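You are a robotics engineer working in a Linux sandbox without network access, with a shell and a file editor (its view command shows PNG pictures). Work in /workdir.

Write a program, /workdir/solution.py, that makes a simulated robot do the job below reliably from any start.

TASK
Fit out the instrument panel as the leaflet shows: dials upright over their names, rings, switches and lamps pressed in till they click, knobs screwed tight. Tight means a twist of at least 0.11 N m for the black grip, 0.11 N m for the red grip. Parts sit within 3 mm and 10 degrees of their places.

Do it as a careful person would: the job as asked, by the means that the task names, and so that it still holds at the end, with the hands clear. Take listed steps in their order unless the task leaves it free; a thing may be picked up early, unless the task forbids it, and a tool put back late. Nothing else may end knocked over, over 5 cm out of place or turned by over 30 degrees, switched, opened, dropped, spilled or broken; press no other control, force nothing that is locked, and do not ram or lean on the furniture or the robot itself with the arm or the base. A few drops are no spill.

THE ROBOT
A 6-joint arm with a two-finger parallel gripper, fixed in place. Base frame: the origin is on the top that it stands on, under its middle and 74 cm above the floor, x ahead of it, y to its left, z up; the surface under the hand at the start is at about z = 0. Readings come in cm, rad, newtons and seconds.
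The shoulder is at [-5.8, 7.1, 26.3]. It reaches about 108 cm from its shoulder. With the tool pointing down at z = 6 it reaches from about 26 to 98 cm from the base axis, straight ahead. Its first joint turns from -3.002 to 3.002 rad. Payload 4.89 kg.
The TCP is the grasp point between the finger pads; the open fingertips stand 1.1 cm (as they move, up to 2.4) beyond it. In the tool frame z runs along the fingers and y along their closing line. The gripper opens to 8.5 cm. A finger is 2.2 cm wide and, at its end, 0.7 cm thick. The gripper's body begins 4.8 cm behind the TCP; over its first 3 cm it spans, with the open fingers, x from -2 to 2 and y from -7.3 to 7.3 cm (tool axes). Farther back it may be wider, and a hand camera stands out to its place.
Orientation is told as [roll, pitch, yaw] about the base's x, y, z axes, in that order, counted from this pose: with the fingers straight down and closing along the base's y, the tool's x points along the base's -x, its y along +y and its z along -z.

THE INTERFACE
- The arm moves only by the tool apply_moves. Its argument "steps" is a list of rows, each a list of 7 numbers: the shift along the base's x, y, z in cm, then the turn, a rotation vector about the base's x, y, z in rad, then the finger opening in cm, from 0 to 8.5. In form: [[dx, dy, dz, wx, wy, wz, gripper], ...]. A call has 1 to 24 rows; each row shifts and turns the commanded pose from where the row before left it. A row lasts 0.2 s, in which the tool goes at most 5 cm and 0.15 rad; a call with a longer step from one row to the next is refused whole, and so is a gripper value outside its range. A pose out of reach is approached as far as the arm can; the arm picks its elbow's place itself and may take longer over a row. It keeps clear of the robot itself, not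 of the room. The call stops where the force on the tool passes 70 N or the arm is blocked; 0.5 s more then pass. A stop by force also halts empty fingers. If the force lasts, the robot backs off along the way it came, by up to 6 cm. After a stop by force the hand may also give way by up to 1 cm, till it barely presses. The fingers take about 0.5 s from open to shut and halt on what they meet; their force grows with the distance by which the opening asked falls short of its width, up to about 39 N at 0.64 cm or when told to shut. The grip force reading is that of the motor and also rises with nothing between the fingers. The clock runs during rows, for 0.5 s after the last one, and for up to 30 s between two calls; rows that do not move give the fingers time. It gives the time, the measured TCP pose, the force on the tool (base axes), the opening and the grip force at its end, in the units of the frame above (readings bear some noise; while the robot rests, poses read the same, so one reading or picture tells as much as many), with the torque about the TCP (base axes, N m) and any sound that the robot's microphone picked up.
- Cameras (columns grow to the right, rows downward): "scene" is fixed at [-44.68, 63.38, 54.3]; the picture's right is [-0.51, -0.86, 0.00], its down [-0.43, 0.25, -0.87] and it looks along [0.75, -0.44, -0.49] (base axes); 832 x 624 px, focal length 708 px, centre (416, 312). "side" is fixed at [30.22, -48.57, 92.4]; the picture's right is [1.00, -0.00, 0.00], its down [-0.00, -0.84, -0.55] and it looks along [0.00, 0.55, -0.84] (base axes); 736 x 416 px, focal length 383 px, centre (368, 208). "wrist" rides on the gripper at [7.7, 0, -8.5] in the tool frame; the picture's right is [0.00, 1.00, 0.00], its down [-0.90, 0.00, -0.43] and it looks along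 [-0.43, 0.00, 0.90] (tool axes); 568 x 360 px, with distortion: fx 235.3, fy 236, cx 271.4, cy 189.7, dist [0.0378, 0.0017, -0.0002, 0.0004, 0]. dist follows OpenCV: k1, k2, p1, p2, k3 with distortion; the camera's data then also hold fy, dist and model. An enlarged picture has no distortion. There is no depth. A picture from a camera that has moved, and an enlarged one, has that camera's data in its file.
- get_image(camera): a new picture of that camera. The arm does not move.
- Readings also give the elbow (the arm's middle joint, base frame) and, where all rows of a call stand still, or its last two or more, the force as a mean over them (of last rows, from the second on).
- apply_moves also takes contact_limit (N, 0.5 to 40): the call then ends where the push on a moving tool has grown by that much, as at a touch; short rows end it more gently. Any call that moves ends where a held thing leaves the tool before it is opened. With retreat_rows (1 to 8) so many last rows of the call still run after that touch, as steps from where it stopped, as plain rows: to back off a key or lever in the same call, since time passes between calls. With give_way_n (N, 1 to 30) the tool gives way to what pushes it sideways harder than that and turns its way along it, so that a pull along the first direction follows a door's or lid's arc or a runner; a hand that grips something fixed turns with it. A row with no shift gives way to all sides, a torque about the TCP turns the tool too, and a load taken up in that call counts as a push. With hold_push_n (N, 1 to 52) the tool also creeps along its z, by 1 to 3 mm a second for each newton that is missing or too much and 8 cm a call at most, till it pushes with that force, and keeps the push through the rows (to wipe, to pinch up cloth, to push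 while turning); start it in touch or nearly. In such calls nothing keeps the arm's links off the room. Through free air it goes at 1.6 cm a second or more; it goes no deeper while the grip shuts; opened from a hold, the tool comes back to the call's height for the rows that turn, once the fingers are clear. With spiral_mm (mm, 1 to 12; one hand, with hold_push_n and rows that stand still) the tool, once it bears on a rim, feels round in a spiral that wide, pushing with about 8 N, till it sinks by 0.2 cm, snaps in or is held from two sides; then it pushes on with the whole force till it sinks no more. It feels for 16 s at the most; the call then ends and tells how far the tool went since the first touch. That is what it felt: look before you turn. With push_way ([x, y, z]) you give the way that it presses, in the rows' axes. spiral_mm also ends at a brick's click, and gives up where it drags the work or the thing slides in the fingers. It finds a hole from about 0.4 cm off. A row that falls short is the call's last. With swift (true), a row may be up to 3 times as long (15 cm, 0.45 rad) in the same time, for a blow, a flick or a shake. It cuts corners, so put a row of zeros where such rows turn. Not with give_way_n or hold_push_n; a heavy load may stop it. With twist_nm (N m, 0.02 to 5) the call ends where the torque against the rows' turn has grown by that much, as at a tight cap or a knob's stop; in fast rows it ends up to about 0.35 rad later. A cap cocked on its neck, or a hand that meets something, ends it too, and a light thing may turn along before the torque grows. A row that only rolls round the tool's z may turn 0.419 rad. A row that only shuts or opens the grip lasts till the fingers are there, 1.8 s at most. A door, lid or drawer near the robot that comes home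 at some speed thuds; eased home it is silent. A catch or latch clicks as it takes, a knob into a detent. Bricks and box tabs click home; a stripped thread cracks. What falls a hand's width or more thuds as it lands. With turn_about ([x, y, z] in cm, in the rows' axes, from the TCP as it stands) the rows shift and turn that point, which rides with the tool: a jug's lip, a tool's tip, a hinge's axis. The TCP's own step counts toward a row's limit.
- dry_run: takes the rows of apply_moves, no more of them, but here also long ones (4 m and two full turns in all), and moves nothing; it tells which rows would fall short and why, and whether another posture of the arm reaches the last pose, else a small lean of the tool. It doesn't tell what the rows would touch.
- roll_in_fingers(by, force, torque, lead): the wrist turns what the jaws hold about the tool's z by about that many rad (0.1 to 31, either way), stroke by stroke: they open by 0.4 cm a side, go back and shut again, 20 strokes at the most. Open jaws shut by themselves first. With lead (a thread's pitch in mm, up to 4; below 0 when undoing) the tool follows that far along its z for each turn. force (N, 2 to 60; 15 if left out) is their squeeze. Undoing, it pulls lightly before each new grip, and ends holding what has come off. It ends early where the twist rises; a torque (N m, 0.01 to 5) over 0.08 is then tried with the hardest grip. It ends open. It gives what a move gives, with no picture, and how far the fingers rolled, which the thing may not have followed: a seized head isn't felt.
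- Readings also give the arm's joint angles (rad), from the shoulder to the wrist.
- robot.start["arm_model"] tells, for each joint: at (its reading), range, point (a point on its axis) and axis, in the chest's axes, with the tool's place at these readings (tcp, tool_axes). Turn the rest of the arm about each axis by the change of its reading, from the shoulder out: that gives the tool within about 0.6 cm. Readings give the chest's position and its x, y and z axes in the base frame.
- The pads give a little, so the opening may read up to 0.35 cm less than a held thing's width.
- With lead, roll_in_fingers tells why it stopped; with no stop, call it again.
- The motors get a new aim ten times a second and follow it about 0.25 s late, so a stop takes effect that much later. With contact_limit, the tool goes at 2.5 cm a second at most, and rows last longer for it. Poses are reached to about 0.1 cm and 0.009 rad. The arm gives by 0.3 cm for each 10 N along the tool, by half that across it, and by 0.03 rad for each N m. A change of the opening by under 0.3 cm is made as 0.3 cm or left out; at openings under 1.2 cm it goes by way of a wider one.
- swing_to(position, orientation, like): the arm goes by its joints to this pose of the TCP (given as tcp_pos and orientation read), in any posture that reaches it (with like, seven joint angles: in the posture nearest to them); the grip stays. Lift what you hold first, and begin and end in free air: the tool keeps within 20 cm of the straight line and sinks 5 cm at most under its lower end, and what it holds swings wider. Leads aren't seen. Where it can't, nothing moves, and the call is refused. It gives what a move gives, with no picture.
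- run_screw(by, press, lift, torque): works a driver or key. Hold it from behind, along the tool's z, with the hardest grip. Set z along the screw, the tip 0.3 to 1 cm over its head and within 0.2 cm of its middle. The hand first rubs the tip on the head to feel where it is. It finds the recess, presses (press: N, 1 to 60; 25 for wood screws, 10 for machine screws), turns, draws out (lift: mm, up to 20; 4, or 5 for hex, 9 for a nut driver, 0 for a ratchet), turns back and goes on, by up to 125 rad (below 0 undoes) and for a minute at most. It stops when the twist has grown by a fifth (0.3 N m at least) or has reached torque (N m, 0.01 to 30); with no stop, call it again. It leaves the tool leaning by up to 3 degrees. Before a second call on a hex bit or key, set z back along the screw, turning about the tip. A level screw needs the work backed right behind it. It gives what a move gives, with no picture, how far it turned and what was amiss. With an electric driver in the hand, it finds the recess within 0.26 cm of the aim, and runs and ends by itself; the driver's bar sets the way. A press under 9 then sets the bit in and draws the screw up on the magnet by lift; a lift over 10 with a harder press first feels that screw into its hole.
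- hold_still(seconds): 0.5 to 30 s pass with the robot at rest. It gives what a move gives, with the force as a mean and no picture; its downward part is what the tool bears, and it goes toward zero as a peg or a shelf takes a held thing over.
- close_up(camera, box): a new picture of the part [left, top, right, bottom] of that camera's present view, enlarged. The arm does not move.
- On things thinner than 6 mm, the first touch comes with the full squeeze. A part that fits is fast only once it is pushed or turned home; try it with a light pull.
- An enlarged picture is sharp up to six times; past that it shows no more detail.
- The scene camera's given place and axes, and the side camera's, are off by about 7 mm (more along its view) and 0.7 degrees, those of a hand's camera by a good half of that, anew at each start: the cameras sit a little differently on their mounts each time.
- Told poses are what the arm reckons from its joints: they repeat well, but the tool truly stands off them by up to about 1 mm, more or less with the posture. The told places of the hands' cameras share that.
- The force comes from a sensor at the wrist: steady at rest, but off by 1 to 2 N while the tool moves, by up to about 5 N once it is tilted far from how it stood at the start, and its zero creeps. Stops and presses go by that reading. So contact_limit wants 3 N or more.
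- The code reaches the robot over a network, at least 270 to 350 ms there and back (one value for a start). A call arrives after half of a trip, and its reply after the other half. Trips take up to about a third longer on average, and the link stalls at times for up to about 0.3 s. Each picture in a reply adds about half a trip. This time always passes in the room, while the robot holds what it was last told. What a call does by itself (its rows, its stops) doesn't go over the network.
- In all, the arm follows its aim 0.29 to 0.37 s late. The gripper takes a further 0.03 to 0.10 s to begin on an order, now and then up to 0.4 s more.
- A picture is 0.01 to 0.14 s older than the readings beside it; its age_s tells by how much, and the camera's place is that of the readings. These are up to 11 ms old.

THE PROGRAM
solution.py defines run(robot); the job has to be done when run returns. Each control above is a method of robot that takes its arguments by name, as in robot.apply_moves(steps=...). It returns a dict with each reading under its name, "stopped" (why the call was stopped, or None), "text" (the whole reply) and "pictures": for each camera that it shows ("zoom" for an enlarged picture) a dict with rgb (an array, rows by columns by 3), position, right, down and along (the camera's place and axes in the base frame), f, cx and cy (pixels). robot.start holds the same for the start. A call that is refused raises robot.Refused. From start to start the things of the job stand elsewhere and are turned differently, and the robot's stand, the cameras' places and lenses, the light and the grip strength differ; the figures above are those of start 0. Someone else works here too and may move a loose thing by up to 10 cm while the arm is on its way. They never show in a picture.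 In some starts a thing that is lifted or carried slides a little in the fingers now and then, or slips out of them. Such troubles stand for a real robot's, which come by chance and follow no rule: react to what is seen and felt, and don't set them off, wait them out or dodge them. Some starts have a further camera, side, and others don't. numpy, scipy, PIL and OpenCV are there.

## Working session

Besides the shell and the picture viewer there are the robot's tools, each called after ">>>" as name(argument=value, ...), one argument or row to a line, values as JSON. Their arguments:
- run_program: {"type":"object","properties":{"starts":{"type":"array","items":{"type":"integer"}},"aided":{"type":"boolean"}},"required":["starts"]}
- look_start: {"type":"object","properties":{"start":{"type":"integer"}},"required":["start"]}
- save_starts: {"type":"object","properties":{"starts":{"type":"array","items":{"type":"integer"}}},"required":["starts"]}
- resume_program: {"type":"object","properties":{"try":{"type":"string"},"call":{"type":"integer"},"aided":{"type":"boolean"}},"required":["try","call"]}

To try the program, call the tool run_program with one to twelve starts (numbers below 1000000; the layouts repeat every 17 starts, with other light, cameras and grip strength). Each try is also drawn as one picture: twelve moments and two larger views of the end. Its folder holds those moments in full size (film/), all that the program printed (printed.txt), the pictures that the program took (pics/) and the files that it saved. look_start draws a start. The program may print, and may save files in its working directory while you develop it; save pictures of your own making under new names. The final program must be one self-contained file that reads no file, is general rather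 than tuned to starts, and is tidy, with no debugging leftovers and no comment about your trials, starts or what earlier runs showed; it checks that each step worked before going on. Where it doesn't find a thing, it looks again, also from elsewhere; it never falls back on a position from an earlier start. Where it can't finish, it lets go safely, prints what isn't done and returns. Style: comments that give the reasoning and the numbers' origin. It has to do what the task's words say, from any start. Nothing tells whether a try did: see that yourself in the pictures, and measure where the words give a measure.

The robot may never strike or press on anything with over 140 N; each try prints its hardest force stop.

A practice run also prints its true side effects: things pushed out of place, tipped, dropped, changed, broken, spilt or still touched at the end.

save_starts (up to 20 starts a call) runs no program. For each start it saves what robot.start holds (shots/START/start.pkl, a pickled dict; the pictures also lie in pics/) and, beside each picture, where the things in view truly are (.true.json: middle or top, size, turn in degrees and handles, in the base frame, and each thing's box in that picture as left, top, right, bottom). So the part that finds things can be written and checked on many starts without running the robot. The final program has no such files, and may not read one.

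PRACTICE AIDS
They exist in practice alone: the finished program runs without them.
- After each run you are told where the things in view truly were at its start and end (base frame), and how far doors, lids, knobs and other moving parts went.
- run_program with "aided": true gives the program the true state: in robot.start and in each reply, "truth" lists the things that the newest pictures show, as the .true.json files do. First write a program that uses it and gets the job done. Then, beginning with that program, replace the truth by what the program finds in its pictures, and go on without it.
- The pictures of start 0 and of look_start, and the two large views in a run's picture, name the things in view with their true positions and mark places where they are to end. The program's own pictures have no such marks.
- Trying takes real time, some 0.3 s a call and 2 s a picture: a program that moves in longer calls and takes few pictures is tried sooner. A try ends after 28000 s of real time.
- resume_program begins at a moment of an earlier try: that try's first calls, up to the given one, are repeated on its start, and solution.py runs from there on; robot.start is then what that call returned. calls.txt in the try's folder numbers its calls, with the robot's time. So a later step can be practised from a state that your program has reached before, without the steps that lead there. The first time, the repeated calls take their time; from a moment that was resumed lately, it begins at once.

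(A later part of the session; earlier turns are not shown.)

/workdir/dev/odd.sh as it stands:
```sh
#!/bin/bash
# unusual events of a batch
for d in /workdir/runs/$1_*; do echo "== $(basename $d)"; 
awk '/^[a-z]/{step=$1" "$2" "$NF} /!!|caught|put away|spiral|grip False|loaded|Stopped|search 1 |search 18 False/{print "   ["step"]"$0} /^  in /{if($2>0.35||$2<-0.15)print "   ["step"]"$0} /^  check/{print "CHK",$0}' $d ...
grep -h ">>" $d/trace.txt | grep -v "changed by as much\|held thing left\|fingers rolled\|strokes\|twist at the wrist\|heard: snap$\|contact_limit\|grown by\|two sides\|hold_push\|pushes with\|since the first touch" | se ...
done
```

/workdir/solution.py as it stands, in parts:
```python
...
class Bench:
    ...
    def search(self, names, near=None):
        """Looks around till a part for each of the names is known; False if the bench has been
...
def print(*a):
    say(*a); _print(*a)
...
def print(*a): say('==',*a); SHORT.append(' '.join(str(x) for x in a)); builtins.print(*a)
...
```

>>> run_program(
  starts=[4004,4005,4006,4007,4008,4009,4010,4011,4012,4013,4014,4015],
  aided=true,
)

```text
start 4004: the program ran to its end; ended at 1334 s after 575 calls; force stops 1, the hardest at 112 N; side effects: none; picture: runs/019_start4004/film.png
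truly, at the start (base frame, cm): fuel gauge middle [18.6, 34.1, 1.7], turned -23.0 degrees; speed gauge middle [0.8, 15.8, 1.7], turned -50.0 degrees; horizon gauge middle [7.3, 23.7, 1.7], turned -49.0 degrees; altitude gauge middle [-9.1, 42.8, 1.7], turned 34.0 degrees; engine gauge middle [6.2, 36.3, 1.7], turned -65.0 degrees; starter key middle [60.5, 1.1, 2.6], turned -45.0 degrees; bezel ring middle [32.8, -9.0, 0.8], turned -65.0 degrees; bezel ring middle [41.5, -20.6, 0.8], turned -16.0 degrees; bezel ring middle [48.3, -13.9, 0.8], turned -43.0 degrees; bezel ring middle [47.1, 3.7, 0.8], turned -80.0 degrees; bezel ring middle [42.5, -5.0, 0.8], turned -44.0 degrees; toggle middle [12.0, 49.5, 2.6], turned -45.0 degrees; toggle middle [15.2, 46.3, 2.6], turned -45.0 degrees; toggle middle [18.4, 43.1, 2.6], turned -45.0 degrees; red lens middle [63.6, -2.1, 2.4], turned -45.0 degrees; green lens middle [57.3, 4.2, 2.4], turned -45.0 degrees
truly, at the end (base frame, cm): fuel gauge middle [21.2, 26.5, 3.5], turned -45.0 degrees; speed gauge middle [29.5, 26.4, 3.5], turned -45.0 degrees; horizon gauge middle [35.9, 21.7, 3.5], turned -46.0 degrees; altitude gauge middle [40.5, 15.3, 3.5], turned -45.0 degrees; engine gauge middle [40.6, 7.1, 3.5], turned -45.0 degrees; starter key middle [30.8, 16.7, 4.9], turned -45.0 degrees; bezel ring middle [40.5, 15.3, 4.8], turned -34.0 degrees; bezel ring middle [40.6, 7.1, 4.8], turned 14.0 degrees; bezel ring middle [35.9, 21.7, 4.8], turned 32.0 degrees; bezel ring middle [21.2, 26.4, 4.8], turned 11.0 degrees; bezel ring middle [29.5, 26.4, 4.8], turned 60.0 degrees; toggle middle [27.2, 13.1, 4.5], turned -45.0 degrees; toggle middle [30.4, 9.9, 4.5], turned -45.0 degrees; toggle middle [24.0, 16.3, 4.5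], turned -45.0 degrees; red lens middle [27.6, 19.8, 4.3], turned -60.0 degrees; green lens middle [33.9, 13.4, 4.3], turned -17.0 degrees
The panel is fitted out.

start 4005: the program ran to its end; ended at 1373 s after 607 calls; force stops 0; side effects: none; picture: runs/019_start4005/film.png
truly, at the start (base frame, cm): fuel gauge middle [34.6, 73.5, 1.7], turned -68.0 degrees; speed gauge middle [26.7, 75.4, 1.7], turned -93.0 degrees; horizon gauge middle [33.2, 83.2, 1.7], turned -96.0 degrees; altitude gauge middle [26.3, 91.8, 1.7], turned -61.0 degrees; engine gauge middle [15.1, 80.9, 1.7], turned -136.0 degrees; starter key middle [43.5, 18.0, 2.6], turned -90.0 degrees; bezel ring middle [17.9, 25.6, 0.8], turned -111.0 degrees; bezel ring middle [19.8, 15.7, 0.8], turned -109.0 degrees; bezel ring middle [34.4, 5.8, 0.8], turned -91.0 degrees; bezel ring middle [31.8, 24.0, 0.8], turned -63.0 degrees; bezel ring middle [35.6, 14.6, 0.8], turned -86.0 degrees; toggle middle [43.5, 86.5, 2.6], turned -90.0 degrees; toggle middle [43.5, 82.0, 2.6], turned -90.0 degrees; toggle middle [43.5, 77.5, 2.6], turned -90.0 degrees; red lens middle [43.5, 13.5, 2.4], turned -90.0 degrees; green lens middle [43.5, 22.5, 2.4], turned -90.0 degrees
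truly, at the end (base frame, cm): fuel gauge middle [33.7, 63.7, 3.5], turned -89.0 degrees; speed gauge middle [39.5, 57.8, 3.5], turned -90.0 degrees; horizon gauge middle [40.7, 50.0, 3.5], turned -90.0 degrees; altitude gauge middle [39.6, 42.2, 3.5], turned -89.0 degrees; engine gauge middle [33.7, 36.2, 3.5], turned -90.0 degrees; starter key middle [33.5, 50.0, 4.9], turned -90.0 degrees; bezel ring middle [39.5, 42.2, 4.8], turned -81.0 degrees; bezel ring middle [33.7, 36.3, 4.8], turned -94.0 degrees; bezel ring middle [40.7, 50.0, 4.8], turned -61.0 degrees; bezel ring middle [33.7, 63.7, 4.8], turned -78.0 degrees; bezel ring middle [39.5, 57.8, 4.8], turned -71.0 degrees; toggle middle [28.5, 45.5, 4.5], turned -90.0 degrees; toggle middle [28.5, 50.0, 4.5], turned -90.0 degrees; toggle middle [28.5, 54.5, 4.5], turned -90.0 degrees; red lens middle [33.5, 54.5, 4.3], turned -60.0 degrees; green lens middle [33.5, 45.5, 4.3], turned -76.0 degrees
The panel is fitted out.

start 4006: the program ran to its end; ended at 1387 s after 602 calls; force stops 1, the hardest at 70 N; side effects: none; picture: runs/019_start4006/film.png
truly, at the start (base frame, cm): fuel gauge middle [34.7, 72.8, 1.7], turned -50.0 degrees; speed gauge middle [16.9, 64.7, 1.7], turned -116.0 degrees; horizon gauge middle [36.5, 80.2, 1.7], turned -93.0 degrees; altitude gauge middle [21.8, 95.1, 1.7], turned -29.0 degrees; engine gauge middle [18.7, 78.0, 1.7], turned -92.0 degrees; starter key middle [43.5, 18.0, 2.6], turned -90.0 degrees; bezel ring middle [15.7, 32.9, 0.8], turned -57.0 degrees; bezel ring middle [25.1, 21.5, 0.8], turned -60.0 degrees; bezel ring middle [35.3, 3.1, 0.8], turned -85.0 degrees; bezel ring middle [45.1, 33.6, 0.8], turned -117.0 degrees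; bezel ring middle [37.6, 24.4, 0.8], turned -83.0 degrees; toggle middle [43.5, 86.5, 2.6], turned -90.0 degrees; toggle middle [43.5, 82.0, 2.6], turned -90.0 degrees; toggle middle [43.5, 77.5, 2.6], turned -90.0 degrees; red lens middle [43.5, 13.5, 2.4], turned -90.0 degrees; green lens middle [43.5, 22.5, 2.4], turned -90.0 degrees
truly, at the end (base frame, cm): fuel gauge middle [33.7, 63.7, 3.5], turned -108.0 degrees; speed gauge middle [39.5, 57.9, 3.5], turned -90.0 degrees; horizon gauge middle [40.7, 50.0, 3.5], turned -90.0 degrees; altitude gauge middle [39.5, 42.2, 3.5], turned -90.0 degrees; engine gauge middle [33.7, 36.3, 3.5], turned -90.0 degrees; starter key middle [33.4, 49.9, 4.9], turned -90.0 degrees; bezel ring middle [40.7, 50.0, 4.8], turned -87.0 degrees; bezel ring middle [33.7, 36.3, 4.8], turned -30.0 degrees; bezel ring middle [39.5, 42.2, 4.8], turned -20.0 degrees; bezel ring middle [33.7, 63.7, 4.8], turned -117.0 degrees; bezel ring middle [39.5, 57.8, 4.8], turned -38.0 degrees; toggle middle [28.5, 45.5, 4.5], turned -90.0 degrees; toggle middle [28.5, 50.0, 4.5], turned -90.0 degrees; toggle middle [28.5, 54.5, 4.5], turned -90.0 degrees; red lens middle [33.5, 54.5, 4.3], turned -60.0 degrees; green lens middle [33.5, 45.5, 4.3], turned -61.0 degrees
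The panel is fitted out.

start 4007: the program ran to its end; ended at 1422 s after 612 calls; force stops 1, the hardest at 88 N; side effects: none; picture: runs/019_start4007/film.png
truly, at the start (base frame, cm): fuel gauge middle [18.5, 35.4, 1.7], turned -34.0 degrees; speed gauge middle [8.4, 19.0, 1.7], turned -65.0 degrees; horizon gauge middle [10.8, 29.7, 1.7], turned -53.0 degrees; engine gauge middle [6.6, 44.2, 1.7], turned -36.0 degrees; starter key middle [60.5, 1.1, 2.6], turned -45.0 degrees; bezel ring middle [38.9, -13.4, 0.8], turned -43.0 degrees; bezel ring middle [48.6, -11.7, 0.8], turned -48.0 degrees; bezel ring middle [63.5, -16.7, 0.8], turned -48.0 degrees; bezel ring middle [48.6, 5.8, 0.8], turned -54.0 degrees; bezel ring middle [54.0, -3.5, 0.8], turned -12.0 degrees; toggle middle [12.0, 49.5, 2.6], turned -45.0 degrees; toggle middle [15.2, 46.3, 2.6], turned -45.0 degrees; toggle middle [18.4, 43.1, 2.6], turned -45.0 degrees; red lens middle [63.6, -2.1, 2.4], turned -45.0 degrees; green lens middle [57.3, 4.2, 2.4], turned -45.0 degrees; black grip middle [71.6, -7.3, 0.9], turned -12.0 degrees
truly, at the end (base frame, cm): fuel gauge middle [21.3, 26.5, 3.5], turned -45.0 degrees; speed gauge middle [29.5, 26.4, 3.5], turned -45.0 degrees; horizon gauge middle [35.9, 21.8, 3.5], turned -45.0 degrees; altitude gauge middle [40.6, 15.3, 3.5], turned -42.0 degrees; engine gauge middle [40.6, 7.1, 3.5], turned -44.0 degrees; starter key middle [30.8, 16.6, 4.9], turned -45.0 degrees; bezel ring middle [40.6, 7.1, 4.8], turned 17.0 degrees; bezel ring middle [21.2, 26.4, 4.8], turned 26.0 degrees; bezel ring middle [40.5, 15.3, 4.8], turned -49.0 degrees; bezel ring middle [29.5, 26.4, 4.8], turned -54.0 degrees; bezel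 ring middle [35.9, 21.7, 4.8], turned -12.0 degrees; toggle middle [24.0, 16.3, 4.5], turned -45.0 degrees; toggle middle [30.4, 9.9, 4.5], turned -45.0 degrees; toggle middle [27.2, 13.1, 4.5], turned -45.0 degrees; red lens middle [27.6, 19.8, 4.3], turned -60.0 degrees; green lens middle [33.9, 13.4, 4.3], turned -45.0 degrees
The panel is fitted out.

start 4008: the program ran to its end; ended at 1370 s after 728 calls; force stops 0; side effects: none; picture: runs/019_start4008/film.png
truly, at the start (base frame, cm): fuel gauge middle [33.8, 35.0, 1.7], turned -76.0 degrees; speed gauge middle [12.4, 32.3, 1.7], turned -88.0 degrees; horizon gauge middle [34.0, 46.1, 1.7], turned -85.0 degrees; altitude gauge middle [27.3, 53.5, 1.7], turned -26.0 degrees; engine gauge middle [20.3, 41.6, 1.7], turned -82.0 degrees; starter key middle [43.5, -22.0, 2.6], turned -90.0 degrees; bezel ring middle [17.2, -5.2, 0.8], turned -90.0 degrees; bezel ring middle [22.8, -14.2, 0.8], turned -70.0 degrees; bezel ring middle [19.4, -34.1, 0.8], turned -101.0 degrees; bezel ring middle [39.1, -9.9, 0.8], turned -62.0 degrees; bezel ring middle [29.2, -26.5, 0.8], turned -66.0 degrees; toggle middle [43.5, 46.5, 2.6], turned -90.0 degrees; toggle middle [43.5, 42.0, 2.6], turned -90.0 degrees; toggle middle [43.5, 37.5, 2.6], turned -90.0 degrees; red lens middle [43.5, -26.5, 2.4], turned -90.0 degrees; green lens middle [43.5, -17.5, 2.4], turned -90.0 degrees
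truly, at the end (base frame, cm): fuel gauge middle [33.8, 23.7, 3.5], turned -90.0 degrees; speed gauge middle [39.5, 17.8, 3.5], turned -89.0 degrees; horizon gauge middle [40.7, 10.0, 3.5], turned -90.0 degrees; altitude gauge middle [39.5, 2.2, 3.5], turned -90.0 degrees; engine gauge middle [33.7, -3.7, 3.5], turned -90.0 degrees; starter key middle [43.5, -22.0, 2.6], turned -90.0 degrees; bezel ring middle [33.7, -3.7, 4.8], turned -29.0 degrees; bezel ring middle [39.5, 17.8, 4.8], turned 49.0 degrees; bezel ring middle [39.5, 2.2, 4.8], turned -72.0 degrees; bezel ring middle [40.7, 10.0, 4.8], turned -62.0 degrees; bezel ring middle [33.7, 23.7, 4.8], turned 23.0 degrees; toggle middle [28.5, 14.5, 4.5], turned -90.0 degrees; toggle middle [28.5, 10.0, 4.5], turned -90.0 degrees; toggle middle [28.5, 5.5, 4.5], turned -90.0 degrees; red lens middle [33.5, 14.5, 4.3], turned -71.0 degrees; green lens middle [33.5, 5.5, 4.3], turned -45.0 degrees
Stopped at the black knob: it was not found.
Not fitted: black knob, red knob, starter key.

start 4009: the program ran to its end; ended at 1347 s after 573 calls; force stops 1, the hardest at 70 N; side effects: none; picture: runs/019_start4009/film.png
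truly, at the start (base frame, cm): fuel gauge middle [36.1, 49.9, 1.7], turned -67.0 degrees; speed gauge middle [14.2, 52.0, 1.7], turned -120.0 degrees; horizon gauge middle [22.2, 54.3, 1.7], turned -106.0 degrees; altitude gauge middle [35.5, 64.8, 1.7], turned -50.0 degrees; engine gauge middle [26.6, 63.5, 1.7], turned -123.0 degrees; starter key middle [43.5, -2.0, 2.6], turned -90.0 degrees; bezel ring middle [22.7, 8.0, 0.8], turned -71.0 degrees; bezel ring middle [17.4, -5.6, 0.8], turned -81.0 degrees; bezel ring middle [33.3, -18.1, 0.8], turned -91.0 degrees; bezel ring middle [36.7, 5.3, 0.8], turned -87.0 degrees; bezel ring middle [27.4, -5.0, 0.8], turned -81.0 degrees; toggle middle [43.5, 66.5, 2.6], turned -90.0 degrees; toggle middle [43.5, 62.0, 2.6], turned -90.0 degrees; toggle middle [43.5, 57.5, 2.6], turned -90.0 degrees; red lens middle [43.5, -6.5, 2.4], turned -90.0 degrees; green lens middle [43.5, 2.5, 2.4], turned -90.0 degrees
truly, at the end (base frame, cm): fuel gauge middle [33.7, 43.7, 3.5], turned -90.0 degrees; speed gauge middle [39.5, 37.8, 3.5], turned -90.0 degrees; horizon gauge middle [40.7, 30.1, 3.5], turned -90.0 degrees; altitude gauge middle [39.5, 22.2, 3.5], turned -89.0 degrees; engine gauge middle [33.7, 16.3, 3.5], turned -90.0 degrees; starter key middle [33.5, 30.0, 4.9], turned -90.0 degrees; bezel ring middle [39.5, 22.2, 4.8], turned -13.0 degrees; bezel ring middle [33.7, 16.3, 4.8], turned 10.0 degrees; bezel ring middle [39.5, 37.8, 4.8], turned 44.0 degrees; bezel ring middle [33.7, 43.7, 4.8], turned -42.0 degrees; bezel ring middle [40.7, 30.0, 4.8], turned -54.0 degrees; toggle middle [28.5, 25.5, 4.5], turned -90.0 degrees; toggle middle [28.5, 30.0, 4.5], turned -90.0 degrees; toggle middle [28.5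, 34.5, 4.5], turned -90.0 degrees; red lens middle [33.5, 34.5, 4.3], turned -80.0 degrees; green lens middle [33.5, 25.5, 4.3], turned -15.0 degrees
The panel is fitted out.

start 4010: the program ran to its end; ended at 1309 s after 581 calls; force stops 1, the hardest at 148 N; side effects: none; picture: runs/019_start4010/film.png
truly, at the start (base frame, cm): fuel gauge middle [23.7, 36.5, 1.7], turned -29.0 degrees; speed gauge middle [0.2, 20.2, 1.7], turned -108.0 degrees; horizon gauge middle [11.7, 33.3, 1.7], turned -13.0 degrees; altitude gauge middle [-6.1, 27.7, 1.7], turned -2.0 degrees; engine gauge middle [-0.2, 38.7, 1.7], turned -35.0 degrees; starter key middle [60.5, 1.1, 2.6], turned -45.0 degrees; bezel ring middle [33.8, -12.9, 0.8], turned -50.0 degrees; bezel ring middle [45.3, -16.1, 0.8], turned -53.0 degrees; bezel ring middle [56.3, -18.1, 0.8], turned -64.0 degrees; bezel ring middle [47.6, -1.1, 0.8], turned -52.0 degrees; bezel ring middle [53.6, -8.5, 0.8], turned -37.0 degrees; toggle middle [12.0, 49.5, 2.6], turned -45.0 degrees; toggle middle [15.2, 46.3, 2.6], turned -45.0 degrees; toggle middle [18.4, 43.1, 2.6], turned -45.0 degrees; red lens middle [63.6, -2.1, 2.4], turned -45.0 degrees; green lens middle [57.3, 4.2, 2.4], turned -45.0 degrees
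truly, at the end (base frame, cm): fuel gauge middle [21.1, 26.4, 3.5], turned -45.0 degrees; speed gauge middle [29.5, 26.4, 3.5], turned -45.0 degrees; horizon gauge middle [35.8, 21.7, 3.5], turned -45.0 degrees; altitude gauge middle [40.5, 15.4, 3.5], turned -44.0 degrees; engine gauge middle [40.6, 7.0, 3.5], turned -45.0 degrees; starter key middle [30.8, 16.6, 4.9], turned -45.0 degrees; bezel ring middle [40.6, 7.1, 4.8], turned 24.0 degrees; bezel ring middle [40.5, 15.3, 4.8], turned 22.0 degrees; bezel ring middle [35.9, 21.7, 4.8], turned 26.0 degrees; bezel ring middle [21.2, 26.4, 4.8], turned -37.0 degrees; bezel ring middle [29.5, 26.4, 4.8], turned 23.0 degrees; toggle middle [24.0, 16.3, 4.5], turned -45.0 degrees; toggle middle [30.4, 9.9, 4.5], turned -45.0 degrees; toggle middle [27.2, 13.1, 4.5], turned -45.0 degrees; red lens middle [27.6, 19.8, 4.3], turned 26.0 degrees; green lens middle [33.9, 13.4, 4.3], turned 0.0 degrees
The panel is fitted out.

start 4011: the program ran to its end; ended at 1350 s after 604 calls; force stops 1, the hardest at 122 N; side effects: none; picture: runs/019_start4011/film.png
truly, at the start (base frame, cm): fuel gauge middle [18.7, 33.8, 1.7], turned -28.0 degrees; speed gauge middle [4.7, 17.3, 1.7], turned -77.0 degrees; horizon gauge middle [7.5, 30.1, 1.7], turned -49.0 degrees; altitude gauge middle [-9.9, 32.6, 1.7], turned -3.0 degrees; engine gauge middle [5.2, 41.8, 1.7], turned -85.0 degrees; starter key middle [60.5, 1.0, 2.6], turned -45.0 degrees; bezel ring middle [32.6, -10.2, 0.8], turned -67.0 degrees; bezel ring middle [43.3, -5.9, 0.8], turned -44.0 degrees; bezel ring middle [49.2, -17.6, 0.8], turned -63.0 degrees; bezel ring middle [51.1, 7.2, 0.8], turned -83.0 degrees; bezel ring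 middle [57.5, -5.1, 0.8], turned -49.0 degrees; toggle middle [12.0, 49.5, 2.6], turned -45.0 degrees; toggle middle [15.2, 46.3, 2.6], turned -45.0 degrees; toggle middle [18.4, 43.1, 2.6], turned -45.0 degrees; red lens middle [63.6, -2.1, 2.4], turned -45.0 degrees; green lens middle [57.3, 4.2, 2.4], turned -45.0 degrees
truly, at the end (base frame, cm): fuel gauge middle [21.3, 26.4, 3.5], turned -44.0 degrees; speed gauge middle [29.5, 26.4, 3.5], turned -45.0 degrees; horizon gauge middle [35.9, 21.7, 3.5], turned -45.0 degrees; altitude gauge middle [40.6, 15.4, 3.5], turned -45.0 degrees; engine gauge middle [40.5, 7.1, 3.5], turned -45.0 degrees; starter key middle [30.8, 16.6, 4.9], turned -45.0 degrees; bezel ring middle [40.6, 7.1, 4.8], turned 8.0 degrees; bezel ring middle [21.2, 26.4, 4.8], turned 76.0 degrees; bezel ring middle [40.5, 15.3, 4.8], turned -48.0 degrees; bezel ring middle [29.5, 26.4, 4.8], turned -68.0 degrees; bezel ring middle [35.9, 21.7, 4.8], turned -49.0 degrees; toggle middle [30.4, 9.9, 4.5], turned -45.0 degrees; toggle middle [27.2, 13.1, 4.5], turned -45.0 degrees; toggle middle [24.0, 16.3, 4.5], turned -45.0 degrees; red lens middle [27.6, 19.8, 4.3], turned 28.0 degrees; green lens middle [33.9, 13.4, 4.3], turned -45.0 degrees
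The panel is fitted out.

start 4012: the program ran to its end; ended at 1394 s after 591 calls; force stops 0; side effects: none; picture: runs/019_start4012/film.png
truly, at the start (base frame, cm): fuel gauge middle [17.8, 33.2, 1.7], turned -15.0 degrees; speed gauge middle [6.8, 28.2, 1.7], turned -63.0 degrees; horizon gauge middle [7.6, 44.9, 1.7], turned -54.0 degrees; engine gauge middle [0.2, 38.3, 1.7], turned -49.0 degrees; starter key middle [60.5, 1.0, 2.6], turned -45.0 degrees; bezel ring middle [29.4, -10.7, 0.8], turned -30.0 degrees; bezel ring middle [46.8, -11.3, 0.8], turned -19.0 degrees; bezel ring middle [52.5, -21.3, 0.8], turned -76.0 degrees; bezel ring middle [47.0, 1.6, 0.8], turned -44.0 degrees; bezel ring middle [54.9, -5.8, 0.8], turned -30.0 degrees; toggle middle [12.0, 49.5, 2.6], turned -45.0 degrees; toggle middle [15.2, 46.3, 2.6], turned -45.0 degrees; toggle middle [18.4, 43.1, 2.6], turned -45.0 degrees; red lens middle [63.6, -2.1, 2.4], turned -45.0 degrees; green lens middle [57.3, 4.2, 2.4], turned -45.0 degrees; black grip middle [61.8, -11.1, 0.9], turned -10.0 degrees
truly, at the end (base frame, cm): fuel gauge middle [21.2, 26.5, 3.5], turned -45.0 degrees; speed gauge middle [29.5, 26.4, 3.5], turned -49.0 degrees; horizon gauge middle [35.9, 21.7, 3.5], turned -45.0 degrees; altitude gauge middle [40.5, 15.4, 3.5], turned -45.0 degrees; engine gauge middle [40.6, 7.1, 3.5], turned -45.0 degrees; starter key middle [30.8, 16.6, 4.9], turned -45.0 degrees; bezel ring middle [40.6, 7.1, 4.8], turned 60.0 degrees; bezel ring middle [35.9, 21.7, 4.8], turned -5.0 degrees; bezel ring middle [40.5, 15.3, 4.8], turned 14.0 degrees; bezel ring middle [21.2, 26.4, 4.8], turned 47.0 degrees; bezel ring middle [29.5, 26.4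, 4.8], turned -27.0 degrees; toggle middle [24.0, 16.3, 4.5], turned -45.0 degrees; toggle middle [30.4, 9.9, 4.5], turned -45.0 degrees; toggle middle [27.2, 13.1, 4.5], turned -45.0 degrees; red lens middle [27.6, 19.8, 4.3], turned -15.0 degrees; green lens middle [33.9, 13.4, 4.3], turned -17.0 degrees
The panel is fitted out.

start 4013: the program ran to its end; ended at 1342 s after 610 calls; force stops 0; side effects: none; picture: runs/019_start4013/film.png
truly, at the start (base frame, cm): fuel gauge middle [39.7, 31.5, 1.7], turned -77.0 degrees; speed gauge middle [18.2, 21.8, 1.7], turned -89.0 degrees; horizon gauge middle [34.3, 42.6, 1.7], turned -80.0 degrees; altitude gauge middle [16.7, 51.8, 1.7], turned -14.0 degrees; engine gauge middle [12.7, 38.9, 1.7], turned -82.0 degrees; starter key middle [43.5, -22.0, 2.6], turned -90.0 degrees; bezel ring middle [19.2, -3.7, 0.8], turned -75.0 degrees; bezel ring middle [22.0, -18.1, 0.8], turned -111.0 degrees; bezel ring middle [13.8, -28.8, 0.8], turned -97.0 degrees; bezel ring middle [35.2, -14.0, 0.8], turned -81.0 degrees; bezel ring middle [26.8, -27.9, 0.8], turned -81.0 degrees; toggle middle [43.5, 46.5, 2.6], turned -90.0 degrees; toggle middle [43.5, 42.0, 2.6], turned -90.0 degrees; toggle middle [43.5, 37.5, 2.6], turned -90.0 degrees; red lens middle [43.5, -26.5, 2.4], turned -90.0 degrees; green lens middle [43.5, -17.5, 2.4], turned -90.0 degrees
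truly, at the end (base frame, cm): fuel gauge middle [33.7, 23.7, 3.5], turned -89.0 degrees; speed gauge middle [39.5, 17.9, 3.5], turned -90.0 degrees; horizon gauge middle [40.8, 10.0, 3.5], turned -90.0 degrees; altitude gauge middle [39.5, 2.2, 3.5], turned -90.0 degrees; engine gauge middle [33.7, -3.7, 3.5], turned -90.0 degrees; starter key middle [33.4, 10.0, 4.9], turned -90.0 degrees; bezel ring middle [33.7, -3.7, 4.8], turned -45.0 degrees; bezel ring middle [40.7, 10.0, 4.8], turned 39.0 degrees; bezel ring middle [39.5, 2.2, 4.8], turned 53.0 degrees; bezel ring middle [33.7, 23.7, 4.8], turned 54.0 degrees; bezel ring middle [39.5, 17.8, 4.8], turned -36.0 degrees; toggle middle [28.5, 14.5, 4.5], turned -90.0 degrees; toggle middle [28.5, 10.0, 4.5], turned -90.0 degrees; toggle middle [28.5, 5.5, 4.5], turned -90.0 degrees; red lens middle [33.5, 14.5, 4.3], turned -61.0 degrees; green lens middle [33.5, 5.5, 4.3], turned -73.0 degrees
The panel is fitted out.

start 4014: the program ran to its end; ended at 1385 s after 614 calls; force stops 0; side effects: none; picture: runs/019_start4014/film.png
truly, at the start (base frame, cm): fuel gauge middle [25.8, 36.4, 1.7], turned -45.0 degrees; speed gauge middle [16.3, 32.5, 1.7], turned -53.0 degrees; horizon gauge middle [8.9, 28.0, 1.7], turned -22.0 degrees; altitude gauge middle [-7.3, 27.7, 1.7], turned -27.0 degrees; engine gauge middle [6.9, 43.1, 1.7], turned -68.0 degrees; starter key middle [60.5, 1.1, 2.6], turned -45.0 degrees; bezel ring middle [39.3, -7.5, 0.8], turned -44.0 degrees; bezel ring middle [46.8, -10.9, 0.8], turned -50.0 degrees; bezel ring middle [53.8, -16.7, 0.8], turned -38.0 degrees; bezel ring middle [47.4, 4.7, 0.8], turned -54.0 degrees; bezel ring middle [52.6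, -4.2, 0.8], turned -18.0 degrees; toggle middle [12.0, 49.5, 2.6], turned -45.0 degrees; toggle middle [15.2, 46.3, 2.6], turned -45.0 degrees; toggle middle [18.4, 43.1, 2.6], turned -45.0 degrees; red lens middle [63.6, -2.1, 2.4], turned -45.0 degrees; green lens middle [57.3, 4.2, 2.4], turned -45.0 degrees
truly, at the end (base frame, cm): fuel gauge middle [21.1, 26.5, 3.5], turned -45.0 degrees; speed gauge middle [29.5, 26.4, 3.5], turned -44.0 degrees; horizon gauge middle [35.9, 21.8, 3.5], turned -48.0 degrees; altitude gauge middle [40.5, 15.4, 3.5], turned -43.0 degrees; engine gauge middle [40.6, 7.1, 3.5], turned -45.0 degrees; starter key middle [30.7, 16.7, 4.9], turned -45.0 degrees; bezel ring middle [40.6, 7.1, 4.8], turned -29.0 degrees; bezel ring middle [35.9, 21.7, 4.8], turned -5.0 degrees; bezel ring middle [40.5, 15.3, 4.8], turned -23.0 degrees; bezel ring middle [21.2, 26.4, 4.8], turned -24.0 degrees; bezel ring middle [29.5, 26.4, 4.8], turned 12.0 degrees; toggle middle [24.0, 16.3, 4.5], turned -45.0 degrees; toggle middle [30.4, 9.9, 4.5], turned -45.0 degrees; toggle middle [27.2, 13.1, 4.5], turned -45.0 degrees; red lens middle [27.6, 19.8, 4.3], turned 28.0 degrees; green lens middle [33.9, 13.4, 4.3], turned -60.0 degrees
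The panel is fitted out.

start 4015: the program ran to its end; ended at 1368 s after 620 calls; force stops 0; side effects: none; picture: runs/019_start4015/film.png
truly, at the start (base frame, cm): fuel gauge middle [76.3, -28.9, 1.7], turned -153.0 degrees; speed gauge middle [77.0, -11.8, 1.7], turned 164.0 degrees; horizon gauge middle [85.3, -29.4, 1.7], turned 155.0 degrees; altitude gauge middle [98.4, -18.5, 1.7], turned -101.0 degrees; engine gauge middle [89.6, -11.5, 1.7], turned 170.0 degrees; starter key middle [23.0, -38.5, 2.6], turned 180.0 degrees; bezel ring middle [42.2, -8.5, 0.8], turned 145.0 degrees; bezel ring middle [25.2, -10.0, 0.8], turned -148.0 degrees; bezel ring middle [24.8, -20.5, 0.8], turned -143.0 degrees; bezel ring middle [31.0, -30.2, 0.8], turned -175.0 degrees; bezel ring middle [18.0, -30.9, 0.8], turned 159.0 degrees; toggle middle [91.5, -38.5, 2.6], turned 180.0 degrees; toggle middle [87.0, -38.5, 2.6], turned 180.0 degrees; toggle middle [82.5, -38.5, 2.6], turned 180.0 degrees; red lens middle [18.5, -38.5, 2.4], turned 180.0 degrees; green lens middle [27.5, -38.5, 2.4], turned 180.0 degrees
truly, at the end (base frame, cm): fuel gauge middle [68.7, -28.8, 3.5], turned -180.0 degrees; speed gauge middle [62.8, -34.6, 3.5], turned 180.0 degrees; horizon gauge middle [55.0, -35.8, 3.5], turned -180.0 degrees; altitude gauge middle [47.2, -34.5, 3.5], turned -180.0 degrees; engine gauge middle [41.3, -28.8, 3.5], turned -180.0 degrees; starter key middle [55.0, -28.6, 4.9], turned -180.0 degrees; bezel ring middle [62.8, -34.5, 4.8], turned 101.0 degrees; bezel ring middle [41.3, -28.7, 4.8], turned -178.0 degrees; bezel ring middle [47.2, -34.5, 4.8], turned -99.0 degrees; bezel ring middle [68.7, -28.7, 4.8], turned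 -100.0 degrees; bezel ring middle [55.0, -35.7, 4.8], turned 174.0 degrees; toggle middle [50.5, -23.5, 4.5], turned -180.0 degrees; toggle middle [55.0, -23.5, 4.5], turned 180.0 degrees; toggle middle [59.5, -23.5, 4.5], turned 180.0 degrees; red lens middle [59.5, -28.5, 4.3], turned -90.0 degrees; green lens middle [50.5, -28.5, 4.3], turned -150.0 degrees
The panel is fitted out.
```

```bash
cd /workdir; dev/odd.sh 019 | cut -c1-200 | head -120
```

```text
== 019_start4004
   [horizon gauge #85]  spiral from z 6.67
   [horizon gauge #85]  caught True
   [horizon gauge #85]  in 0.64 [ 0.15 -0.11] spiral 
   [black knob #486]  spiral from z 9.51
   [black knob #486]  in 0.08 [ 0.1  -0.01] spiral 
   [red knob #519]  spiral from z 9.39
      1     >> stopped in row N: the force on the tool passed its limit at N N (the readings are from after the stop); the commanded pose is now the measured one
== 019_start4005
   [altitude gauge #113]  grip False lean -0.2 posture 1 gap 6.11
   [black knob #507]  spiral from z 9.55
   [black knob #507]  in 0.13 [-0.03  0.09] spiral 
   [red knob #535]  put away 2.55
== 019_start4006
   [speed gauge #54]  grip False lean 0.0 posture 1 gap 6.11
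   [bezel ring #173]  spiral from z 7.33
   [red knob #525]  put away 2.56
   [starter key #574]  spiral from z 8.89
   [starter key #574]  in 0.09 [-0.12 -0.09] spiral 
      1     >> stopped in row N: the force on the tool passed its limit at N N (the readings are from after the stop); the commanded pose is now the measured one
== 019_start4007
   [engine gauge #134]  spiral from z 6.87
   [engine gauge #134]  caught True
   [engine gauge #134]  in 0.60 [-0.11 -0.06]  
   [toggle 665.6 #368]  in 0.36 [ 0.02 -0.01]  
   [black knob #510]  put away 2.56
      1     >> stopped in row N: the force on the tool passed its limit at N N (the readings are from after the stop); the commanded pose is now the measured one
== 019_start4008
   [black knob #506]  !! grip it was lost in lifting
   [black knob #506]  !! fit_once it was lost in lifting
   [black knob #506]  put away 0.0
   [black knob #506]  !! fit_once it could not be gripped
   [black knob #506]  spiral from z 9.50
   [black knob #506]  !! fit_once it did not get tight
   [black knob #506]  search 1 False 2
   [black knob #506]  !! fit_once it was not found
   [black knob #506]  !! fit it was not found
   [black knob #506]Stopped at the black knob: it was not found.
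      1     >> stopped: the grip shut on nothing
== 019_start4009
   [black knob #491]  spiral from z 9.41
   [black knob #491]  in 0.22 [-0.03  0.03] spiral 
   [red knob #519]  spiral from z 9.52
   [red knob #519]  in 0.34 [-0.03  0.03] spiral 
      1     >> stopped in row N: the force on the tool passed its limit at N N (the readings are from after the stop); the commanded pose is now the measured one
== 019_start4010
      1     >> stopped in row N: the force on the tool passed its limit at N N (the readings are from after the stop); the commanded pose is now the measured one
== 019_start4011
   [fuel gauge #34]  grip False lean 0.0 posture 1 gap 6.12
      1     >> stopped in row N: the force on the tool passed its limit at N N (the readings are from after the stop); the commanded pose is now the measured one
== 019_start4012
   [horizon gauge #87]  grip False lean 0.0 posture 1 gap 6.12
   [red knob #540]  spiral from z 9.45
   [red knob #540]  in 0.21 [ 0.02 -0.08] spiral 
== 019_start4013
   [red knob #527]  put away 2.62
   [red knob #527]  spiral from z 9.42
   [red knob #527]  in 0.24 [ 0.01 -0.04] spiral 
   [starter key #585]  spiral from z 8.92
   [starter key #585]  in 0.10 [0.03 0.01] spiral 
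== 019_start4014
   [black knob #501]  put away 2.56
== 019_start4015
   [speed gauge #59]  grip False lean 0.0 posture 1 gap 6.12
   [black knob #498]  put away 2.63
   [red knob #543]  put away 2.59
   [red knob #543]  spiral from z 9.46
   [red knob #543]  in 0.14 [-0.01  0.12] spiral 
   [starter key #592]  spiral from z 8.91
   [starter key #592]  in 0.11 [0.1  0.12] spiral 
```

```bash
cd /workdir; for s in 4004 4006 4007 4009 4010 4011; do echo "=== $s"; grep -B4 -A3 "passed its limit" runs/019_start$s/trace.txt | cut -c1-200; done
```

```text
=== 4004
#452 apply g/touch_down t 794.1 p [27.5, 19.85, 8.28] o [0.002, 0.0, -0.263] F [-0.1, 0.4, 2.0] T [-0.1, 0.0, 0.02] gap 0.0 37.0 {'contact_limit': 5}
    >> stopped in row 11: the force on the tool changed by as much as was asked
#453 apply g/press t 795.5 p [27.48, 19.84, 8.35] o [0.0, 0.003, -0.265] F [-2.03, -0.04, 11.11] T [0.04, -0.15, 0.0] gap 0.0 38.2 {'hold_push_n': 24}
    >> heard: snap
    >> stopped in row 3: the force on the tool passed its limit at 112 N (the readings are from after the stop); the commanded pose is now the measured one
#454 apply g/rise t 797.3 p [27.54, 19.89, 11.37] o [0.004, 0.0, -0.264] F [-0.4, 0.6, -0.9] T [-0.1, -0.06, 0.0] gap 0.0 37.8 
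==   pressed 24
== green lens 797.3 1 #454
=== 4006
#449 apply g/settle t 796.0 p [43.57, 13.59, 4.81] o [0.0, 0.005, -2.354] F [0.1, 0.43, -0.6] T [-0.08, 0.0, 0.03] gap 3.04 0.1 
#450 apply g/settle t 797.4 p [43.45, 13.58, 4.79] o [0.0, 0.005, -2.354] F [0.3, 0.8, -0.7] T [-0.09, 0.05, 0.02] gap 3.04 0.1 
#451 apply g/settle t 798.9 p [43.59, 13.49, 4.78] o [0.0, 0.005, -2.354] F [0.4, 0.4, -0.8] T [-0.04, 0.05, 0.01] gap 3.04 0.0 
#452 apply g/jaws t 800.0 p [43.62, 13.51, 4.84] o [0.0, 0.005, -2.354] F [-1.12, 0.4, 2.89] T [-0.01, 0.0, 0.03] gap 1.76 0.1 
    >> stopped in row 1: the force on the tool passed its limit at 70 N (the readings are from after the stop); the commanded pose is now the measured one
#453 apply g/grip t 801.8 p [43.48, 13.5, 6.82] o [-0.005, -0.002, -2.354] F [0.0, 0.1, -1.2] T [0.0, -0.02, -0.01] gap 1.68 37.7 
#454 apply g/back_out t 803.6 p [43.49, 13.54, 13.36] o [-0.005, -0.002, -2.354] F [-0.34, 0.1, -1.11] T [0.02, 0.02, -0.01] gap 1.68 37.1 
#457 apply g/follow t 807.9 p [33.54, 54.45, 9.5] o [-0.004, 0.002, -1.834] F [0.2, 0.4, -0.9] T [-0.06, 0.04, 0.0] gap 1.68 37.1 
=== 4007
#476 apply g/touch_down t 873.6 p [27.64, 19.78, 8.25] o [0.004, 0.005, 1.833] F [0.5, -1.1, -0.4] T [0.17, 0.09, 0.02] gap 0.0 34.3 {'contact_limit': 5}
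    >> stopped in row 10: the force on the tool changed by as much as was asked
#477 apply g/press t 875.0 p [27.68, 19.83, 8.15] o [0.005, 0.005, 1.833] F [-1.03, -1.26, 10.44] T [0.1, 0.21, 0.0] gap 0.0 33.7 {'hold_push_n': 24}
    >> heard: snap
    >> stopped in row 3: the force on the tool passed its limit at 88 N (the readings are from after the stop); the commanded pose is now the measured one
#478 apply g/rise t 876.4 p [27.62, 19.83, 11.54] o [-0.005, 0.005, 1.832] F [0.5, -0.2, -0.9] T [0.05, 0.1, 0.0] gap 0.0 35.0 
==   pressed 24
== green lens 876.4 1 #478
=== 4009
#471 apply g/settle t 842.2 p [43.45, 2.5, 4.86] o [0.0, -0.005, 0.791] F [-0.79, -0.65, 0.74] T [0.12, -0.15, 0.01] gap 3.08 0.1 
#472 apply g/settle t 843.6 p [43.45, 2.5, 4.86] o [0.0, -0.005, 0.791] F [-0.9, -0.8, 0.7] T [0.13, -0.15, 0.0] gap 3.08 0.1 
#473 apply g/settle t 845.0 p [43.38, 2.46, 4.83] o [0.0, -0.005, 0.791] F [-1.0, -0.1, 0.7] T [0.04, -0.16, -0.01] gap 3.08 0.0 
#474 apply g/jaws t 846.1 p [43.4, 2.46, 4.88] o [0.0, -0.005, 0.791] F [-4.09, 0.32, 11.03] T [0.09, -0.15, -0.01] gap 1.67 40.6 
    >> stopped in row 1: the force on the tool passed its limit at 70 N (the readings are from after the stop); the commanded pose is now the measured one
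#475 apply g/grip t 847.9 p [43.38, 2.43, 6.77] o [-0.002, 0.001, 0.784] F [-0.9, -0.5, -0.2] T [0.09, -0.17, -0.02] gap 1.67 40.3 
#476 apply g/back_out t 849.7 p [43.41, 2.44, 13.35] o [-0.002, 0.0, 0.784] F [-0.97, 0.17, 0.21] T [-0.06, -0.07, -0.01] gap 1.67 40.6 
#479 apply g/follow t 854.0 p [33.51, 25.43, 9.61] o [0.0, -0.002, 2.093] F [-0.7, -0.3, -0.2] T [0.06, -0.14, 0.0] gap 1.67 41.0 
=== 4010
#472 apply g/touch_down t 818.1 p [27.67, 19.86, 8.29] o [-0.002, -0.002, 1.309] F [-0.7, 0.1, 0.3] T [-0.04, -0.14, 0.02] gap 0.0 35.8 {'contact_limit': 5}
    >> stopped in row 10: the force on the tool changed by as much as was asked
#473 apply g/press t 819.5 p [27.72, 19.9, 8.25] o [0.0, 0.0, 1.309] F [-3.29, -0.6, 13.62] T [0.08, -0.03, 0.02] gap 0.0 35.6 {'hold_push_n': 24}
    >> heard: snap
    >> stopped in row 3: the force on the tool passed its limit at 148 N (the readings are from after the stop); the commanded pose is now the measured one
#474 apply g/rise t 820.9 p [27.73, 19.89, 11.49] o [-0.002, -0.002, 1.309] F [-0.7, 0.1, -0.4] T [-0.03, -0.16, 0.02] gap 0.0 35.8 
==   pressed 24
== green lens 820.9 1 #474
=== 4011
#492 apply g/touch_down t 859.6 p [27.61, 19.76, 8.26] o [0.003, 0.006, 1.307] F [0.7, 0.0, 3.0] T [0.03, 0.05, -0.01] gap 0.0 36.1 {'contact_limit': 5}
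    >> stopped in row 11: the force on the tool changed by as much as was asked
#493 apply g/press t 861.0 p [27.66, 19.77, 8.22] o [0.007, 0.007, 1.307] F [-1.39, -0.59, 13.17] T [0.15, 0.0, -0.01] gap 0.0 37.1 {'hold_push_n': 24}
    >> heard: snap
    >> stopped in row 3: the force on the tool passed its limit at 122 N (the readings are from after the stop); the commanded pose is now the measured one
#494 apply g/rise t 862.9 p [27.67, 19.79, 11.5] o [-0.002, 0.0, 1.307] F [0.0, 0.2, 0.6] T [-0.01, -0.01, 0.0] gap 0.0 37.5 
==   pressed 24
== green lens 862.9 1 #494
```

```bash
cd /workdir; cat > dev/lens.py <<'E'
import sys,glob,re
for d in sorted(sum((glob.glob(f'/workdir/runs/{r}_*') for r in sys.argv[1].split(',')),[])):
    L=open(d+'/trace.txt').read().split('\n'); step=''
    out=[]
    for i,l in enumerate(L):
        m=re.match(r'== ([a-z]+ ?[a-z]*) [\d.]+ -?1 #',l)
        if m: step=m.group(1)
        if 'lens' in step and l.startswith('#') and re.search(r'g/(press|touch_down) ',l):
            z=re.search(r'p \[.*?, .*?, (.*?)\]',l).group(1); F=re.search(r'F \[(.*?)\]',l).group(1).split(', ')[2]; gap=re.search(r'gap ([\d.]+)',l).group(1)
            ex=' '.join(x for x in L[i+1:i+4] if x.startswith('    >>')) if L[i+1].startswith('    >>') else ''
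            out.append(f"{step[0]}{'P' if 'g/press' in l else 'T'} {z}/{float(F):.0f}{'s' if 'snap' in ex else ''}{'!'+re.search(r'at (\d+) N',ex).group(1) if 'passed its' in ex else ''}")
    print(d[-13:],' '.join(out))
E
python3 dev/lens.py 016,017,019; diff <(sed -n '/def press/,/def roll/p' runs/017_start2006/solution.py) <(sed -n '/def press/,/def roll/p' runs/019_start4004/solution.py)
```

```text
016_start1017 
017_start2006 rT 6.93/1 rT 8.28/0s rP 8.15/20s gT 6.88/1 gT 8.28/2s gP 8.15/20s
017_start2007 rT 7.78/-1 rT 8.27/-1s rP 8.11/21s gT 6.88/-1 gT 8.23/-1s gP 8.09/20s
017_start2008 rT 6.85/-1 rT 8.26/0s rP 8.13/20s gT 6.86/0 gT 8.28/-0 gP 8.23/21 gP 8.11/35s
017_start2009 rT 6.82/1 rT 8.22/2s rP 8.09/19s gT 6.86/1 gT 8.23/2s gP 8.09/19s
017_start2010 rT 6.94/2 rT 8.23/0s rP 8.09/21s gT 6.84/1 gT 8.25/1s gP 8.1/19s
017_start2011 rT 6.87/0 rT 8.25/0s rP 8.1/20s gT 6.86/1 gT 8.24/0s gP 8.11/21s
017_start2012 rT 6.9/2 rT 8.26/1s rP 8.14/20s gT 6.87/3 gT 8.25/1s gP 8.15/19s
017_start2013 rT 6.86/0 rT 8.26/0s rP 8.12/20s gT 6.9/-0 gT 8.27/0s gP 8.11/20s
017_start2014 rT 6.87/1 rT 8.24/1s rP 8.1/19s gT 7.22/-0 gT 8.24/1 gP 8.19/20 gP 8.07/33s
017_start2015 
017_start2018 rT 6.92/1 rT 8.33/1s rP 8.17/19s gT 6.9/2 gT 8.31/2s gP 8.17/20s
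017_start2019 rT 6.92/-0 rT 8.28/-1s rP 8.13/22s gT 6.87/-0 gT 8.29/-1s gP 8.13/20s
019_start4004 rT 6.95/1 rT 8.28/2s rP 8.35/11s!112 gT 6.9/-0 gT 8.29/-0s gP 8.15/21s
019_start4005 rT 6.86/1 rT 8.27/1s rP 8.14/20s gT 6.91/1 gT 8.27/1s gP 8.14/20s
019_start4006 rT 6.87/0 rT 8.25/0s rP 8.1/19s gT 6.88/-0 gT 8.26/1s gP 8.11/19s
019_start4007 rT 6.89/-0 rT 8.25/-0s rP 8.15/10s!88 gT 6.86/0 gT 8.25/0s gP 8.12/21s
019_start4008 rT 6.87/0 rT 8.28/1s rP 8.13/20s gT 6.92/0 gT 8.28/1s gP 8.13/20s
019_start4009 rT 6.9/0 rT 8.27/1s rP 8.14/20s gT 6.93/-0 gT 8.27/1s gP 8.12/20s
019_start4010 rT 6.88/0 rT 8.29/0s rP 8.25/14s!148 gT 6.76/2 gT 8.3/-0s gP 8.16/21s
019_start4011 rT 6.87/3 rT 8.26/3s rP 8.22/13s!122 gT 6.9/2 gT 8.29/2s gP 8.15/20s
019_start4012 rT 7.05/0 rT 8.24/1s rP 8.14/20s gT 6.85/1 gT 8.28/1s gP 8.12/19s
019_start4013 rT 6.89/2 rT 8.25/2 rP 8.2/20 rP 8.07/34s gT 6.89/1 gT 8.25/1s gP 8.1/21s
019_start4014 rT 6.91/1 rT 8.27/0s rP 8.11/20s gT 6.91/-0 gT 8.25/0s gP 8.11/20s
019_start4015 rT 6.85/0 rT 8.23/0s rP 8.12/20s gT 6.91/0 gT 8.26/0s gP 8.1/20s
22c22
<     def roll(self, by, torque):
---
>     def roll(self, by, torque=0.22):
```

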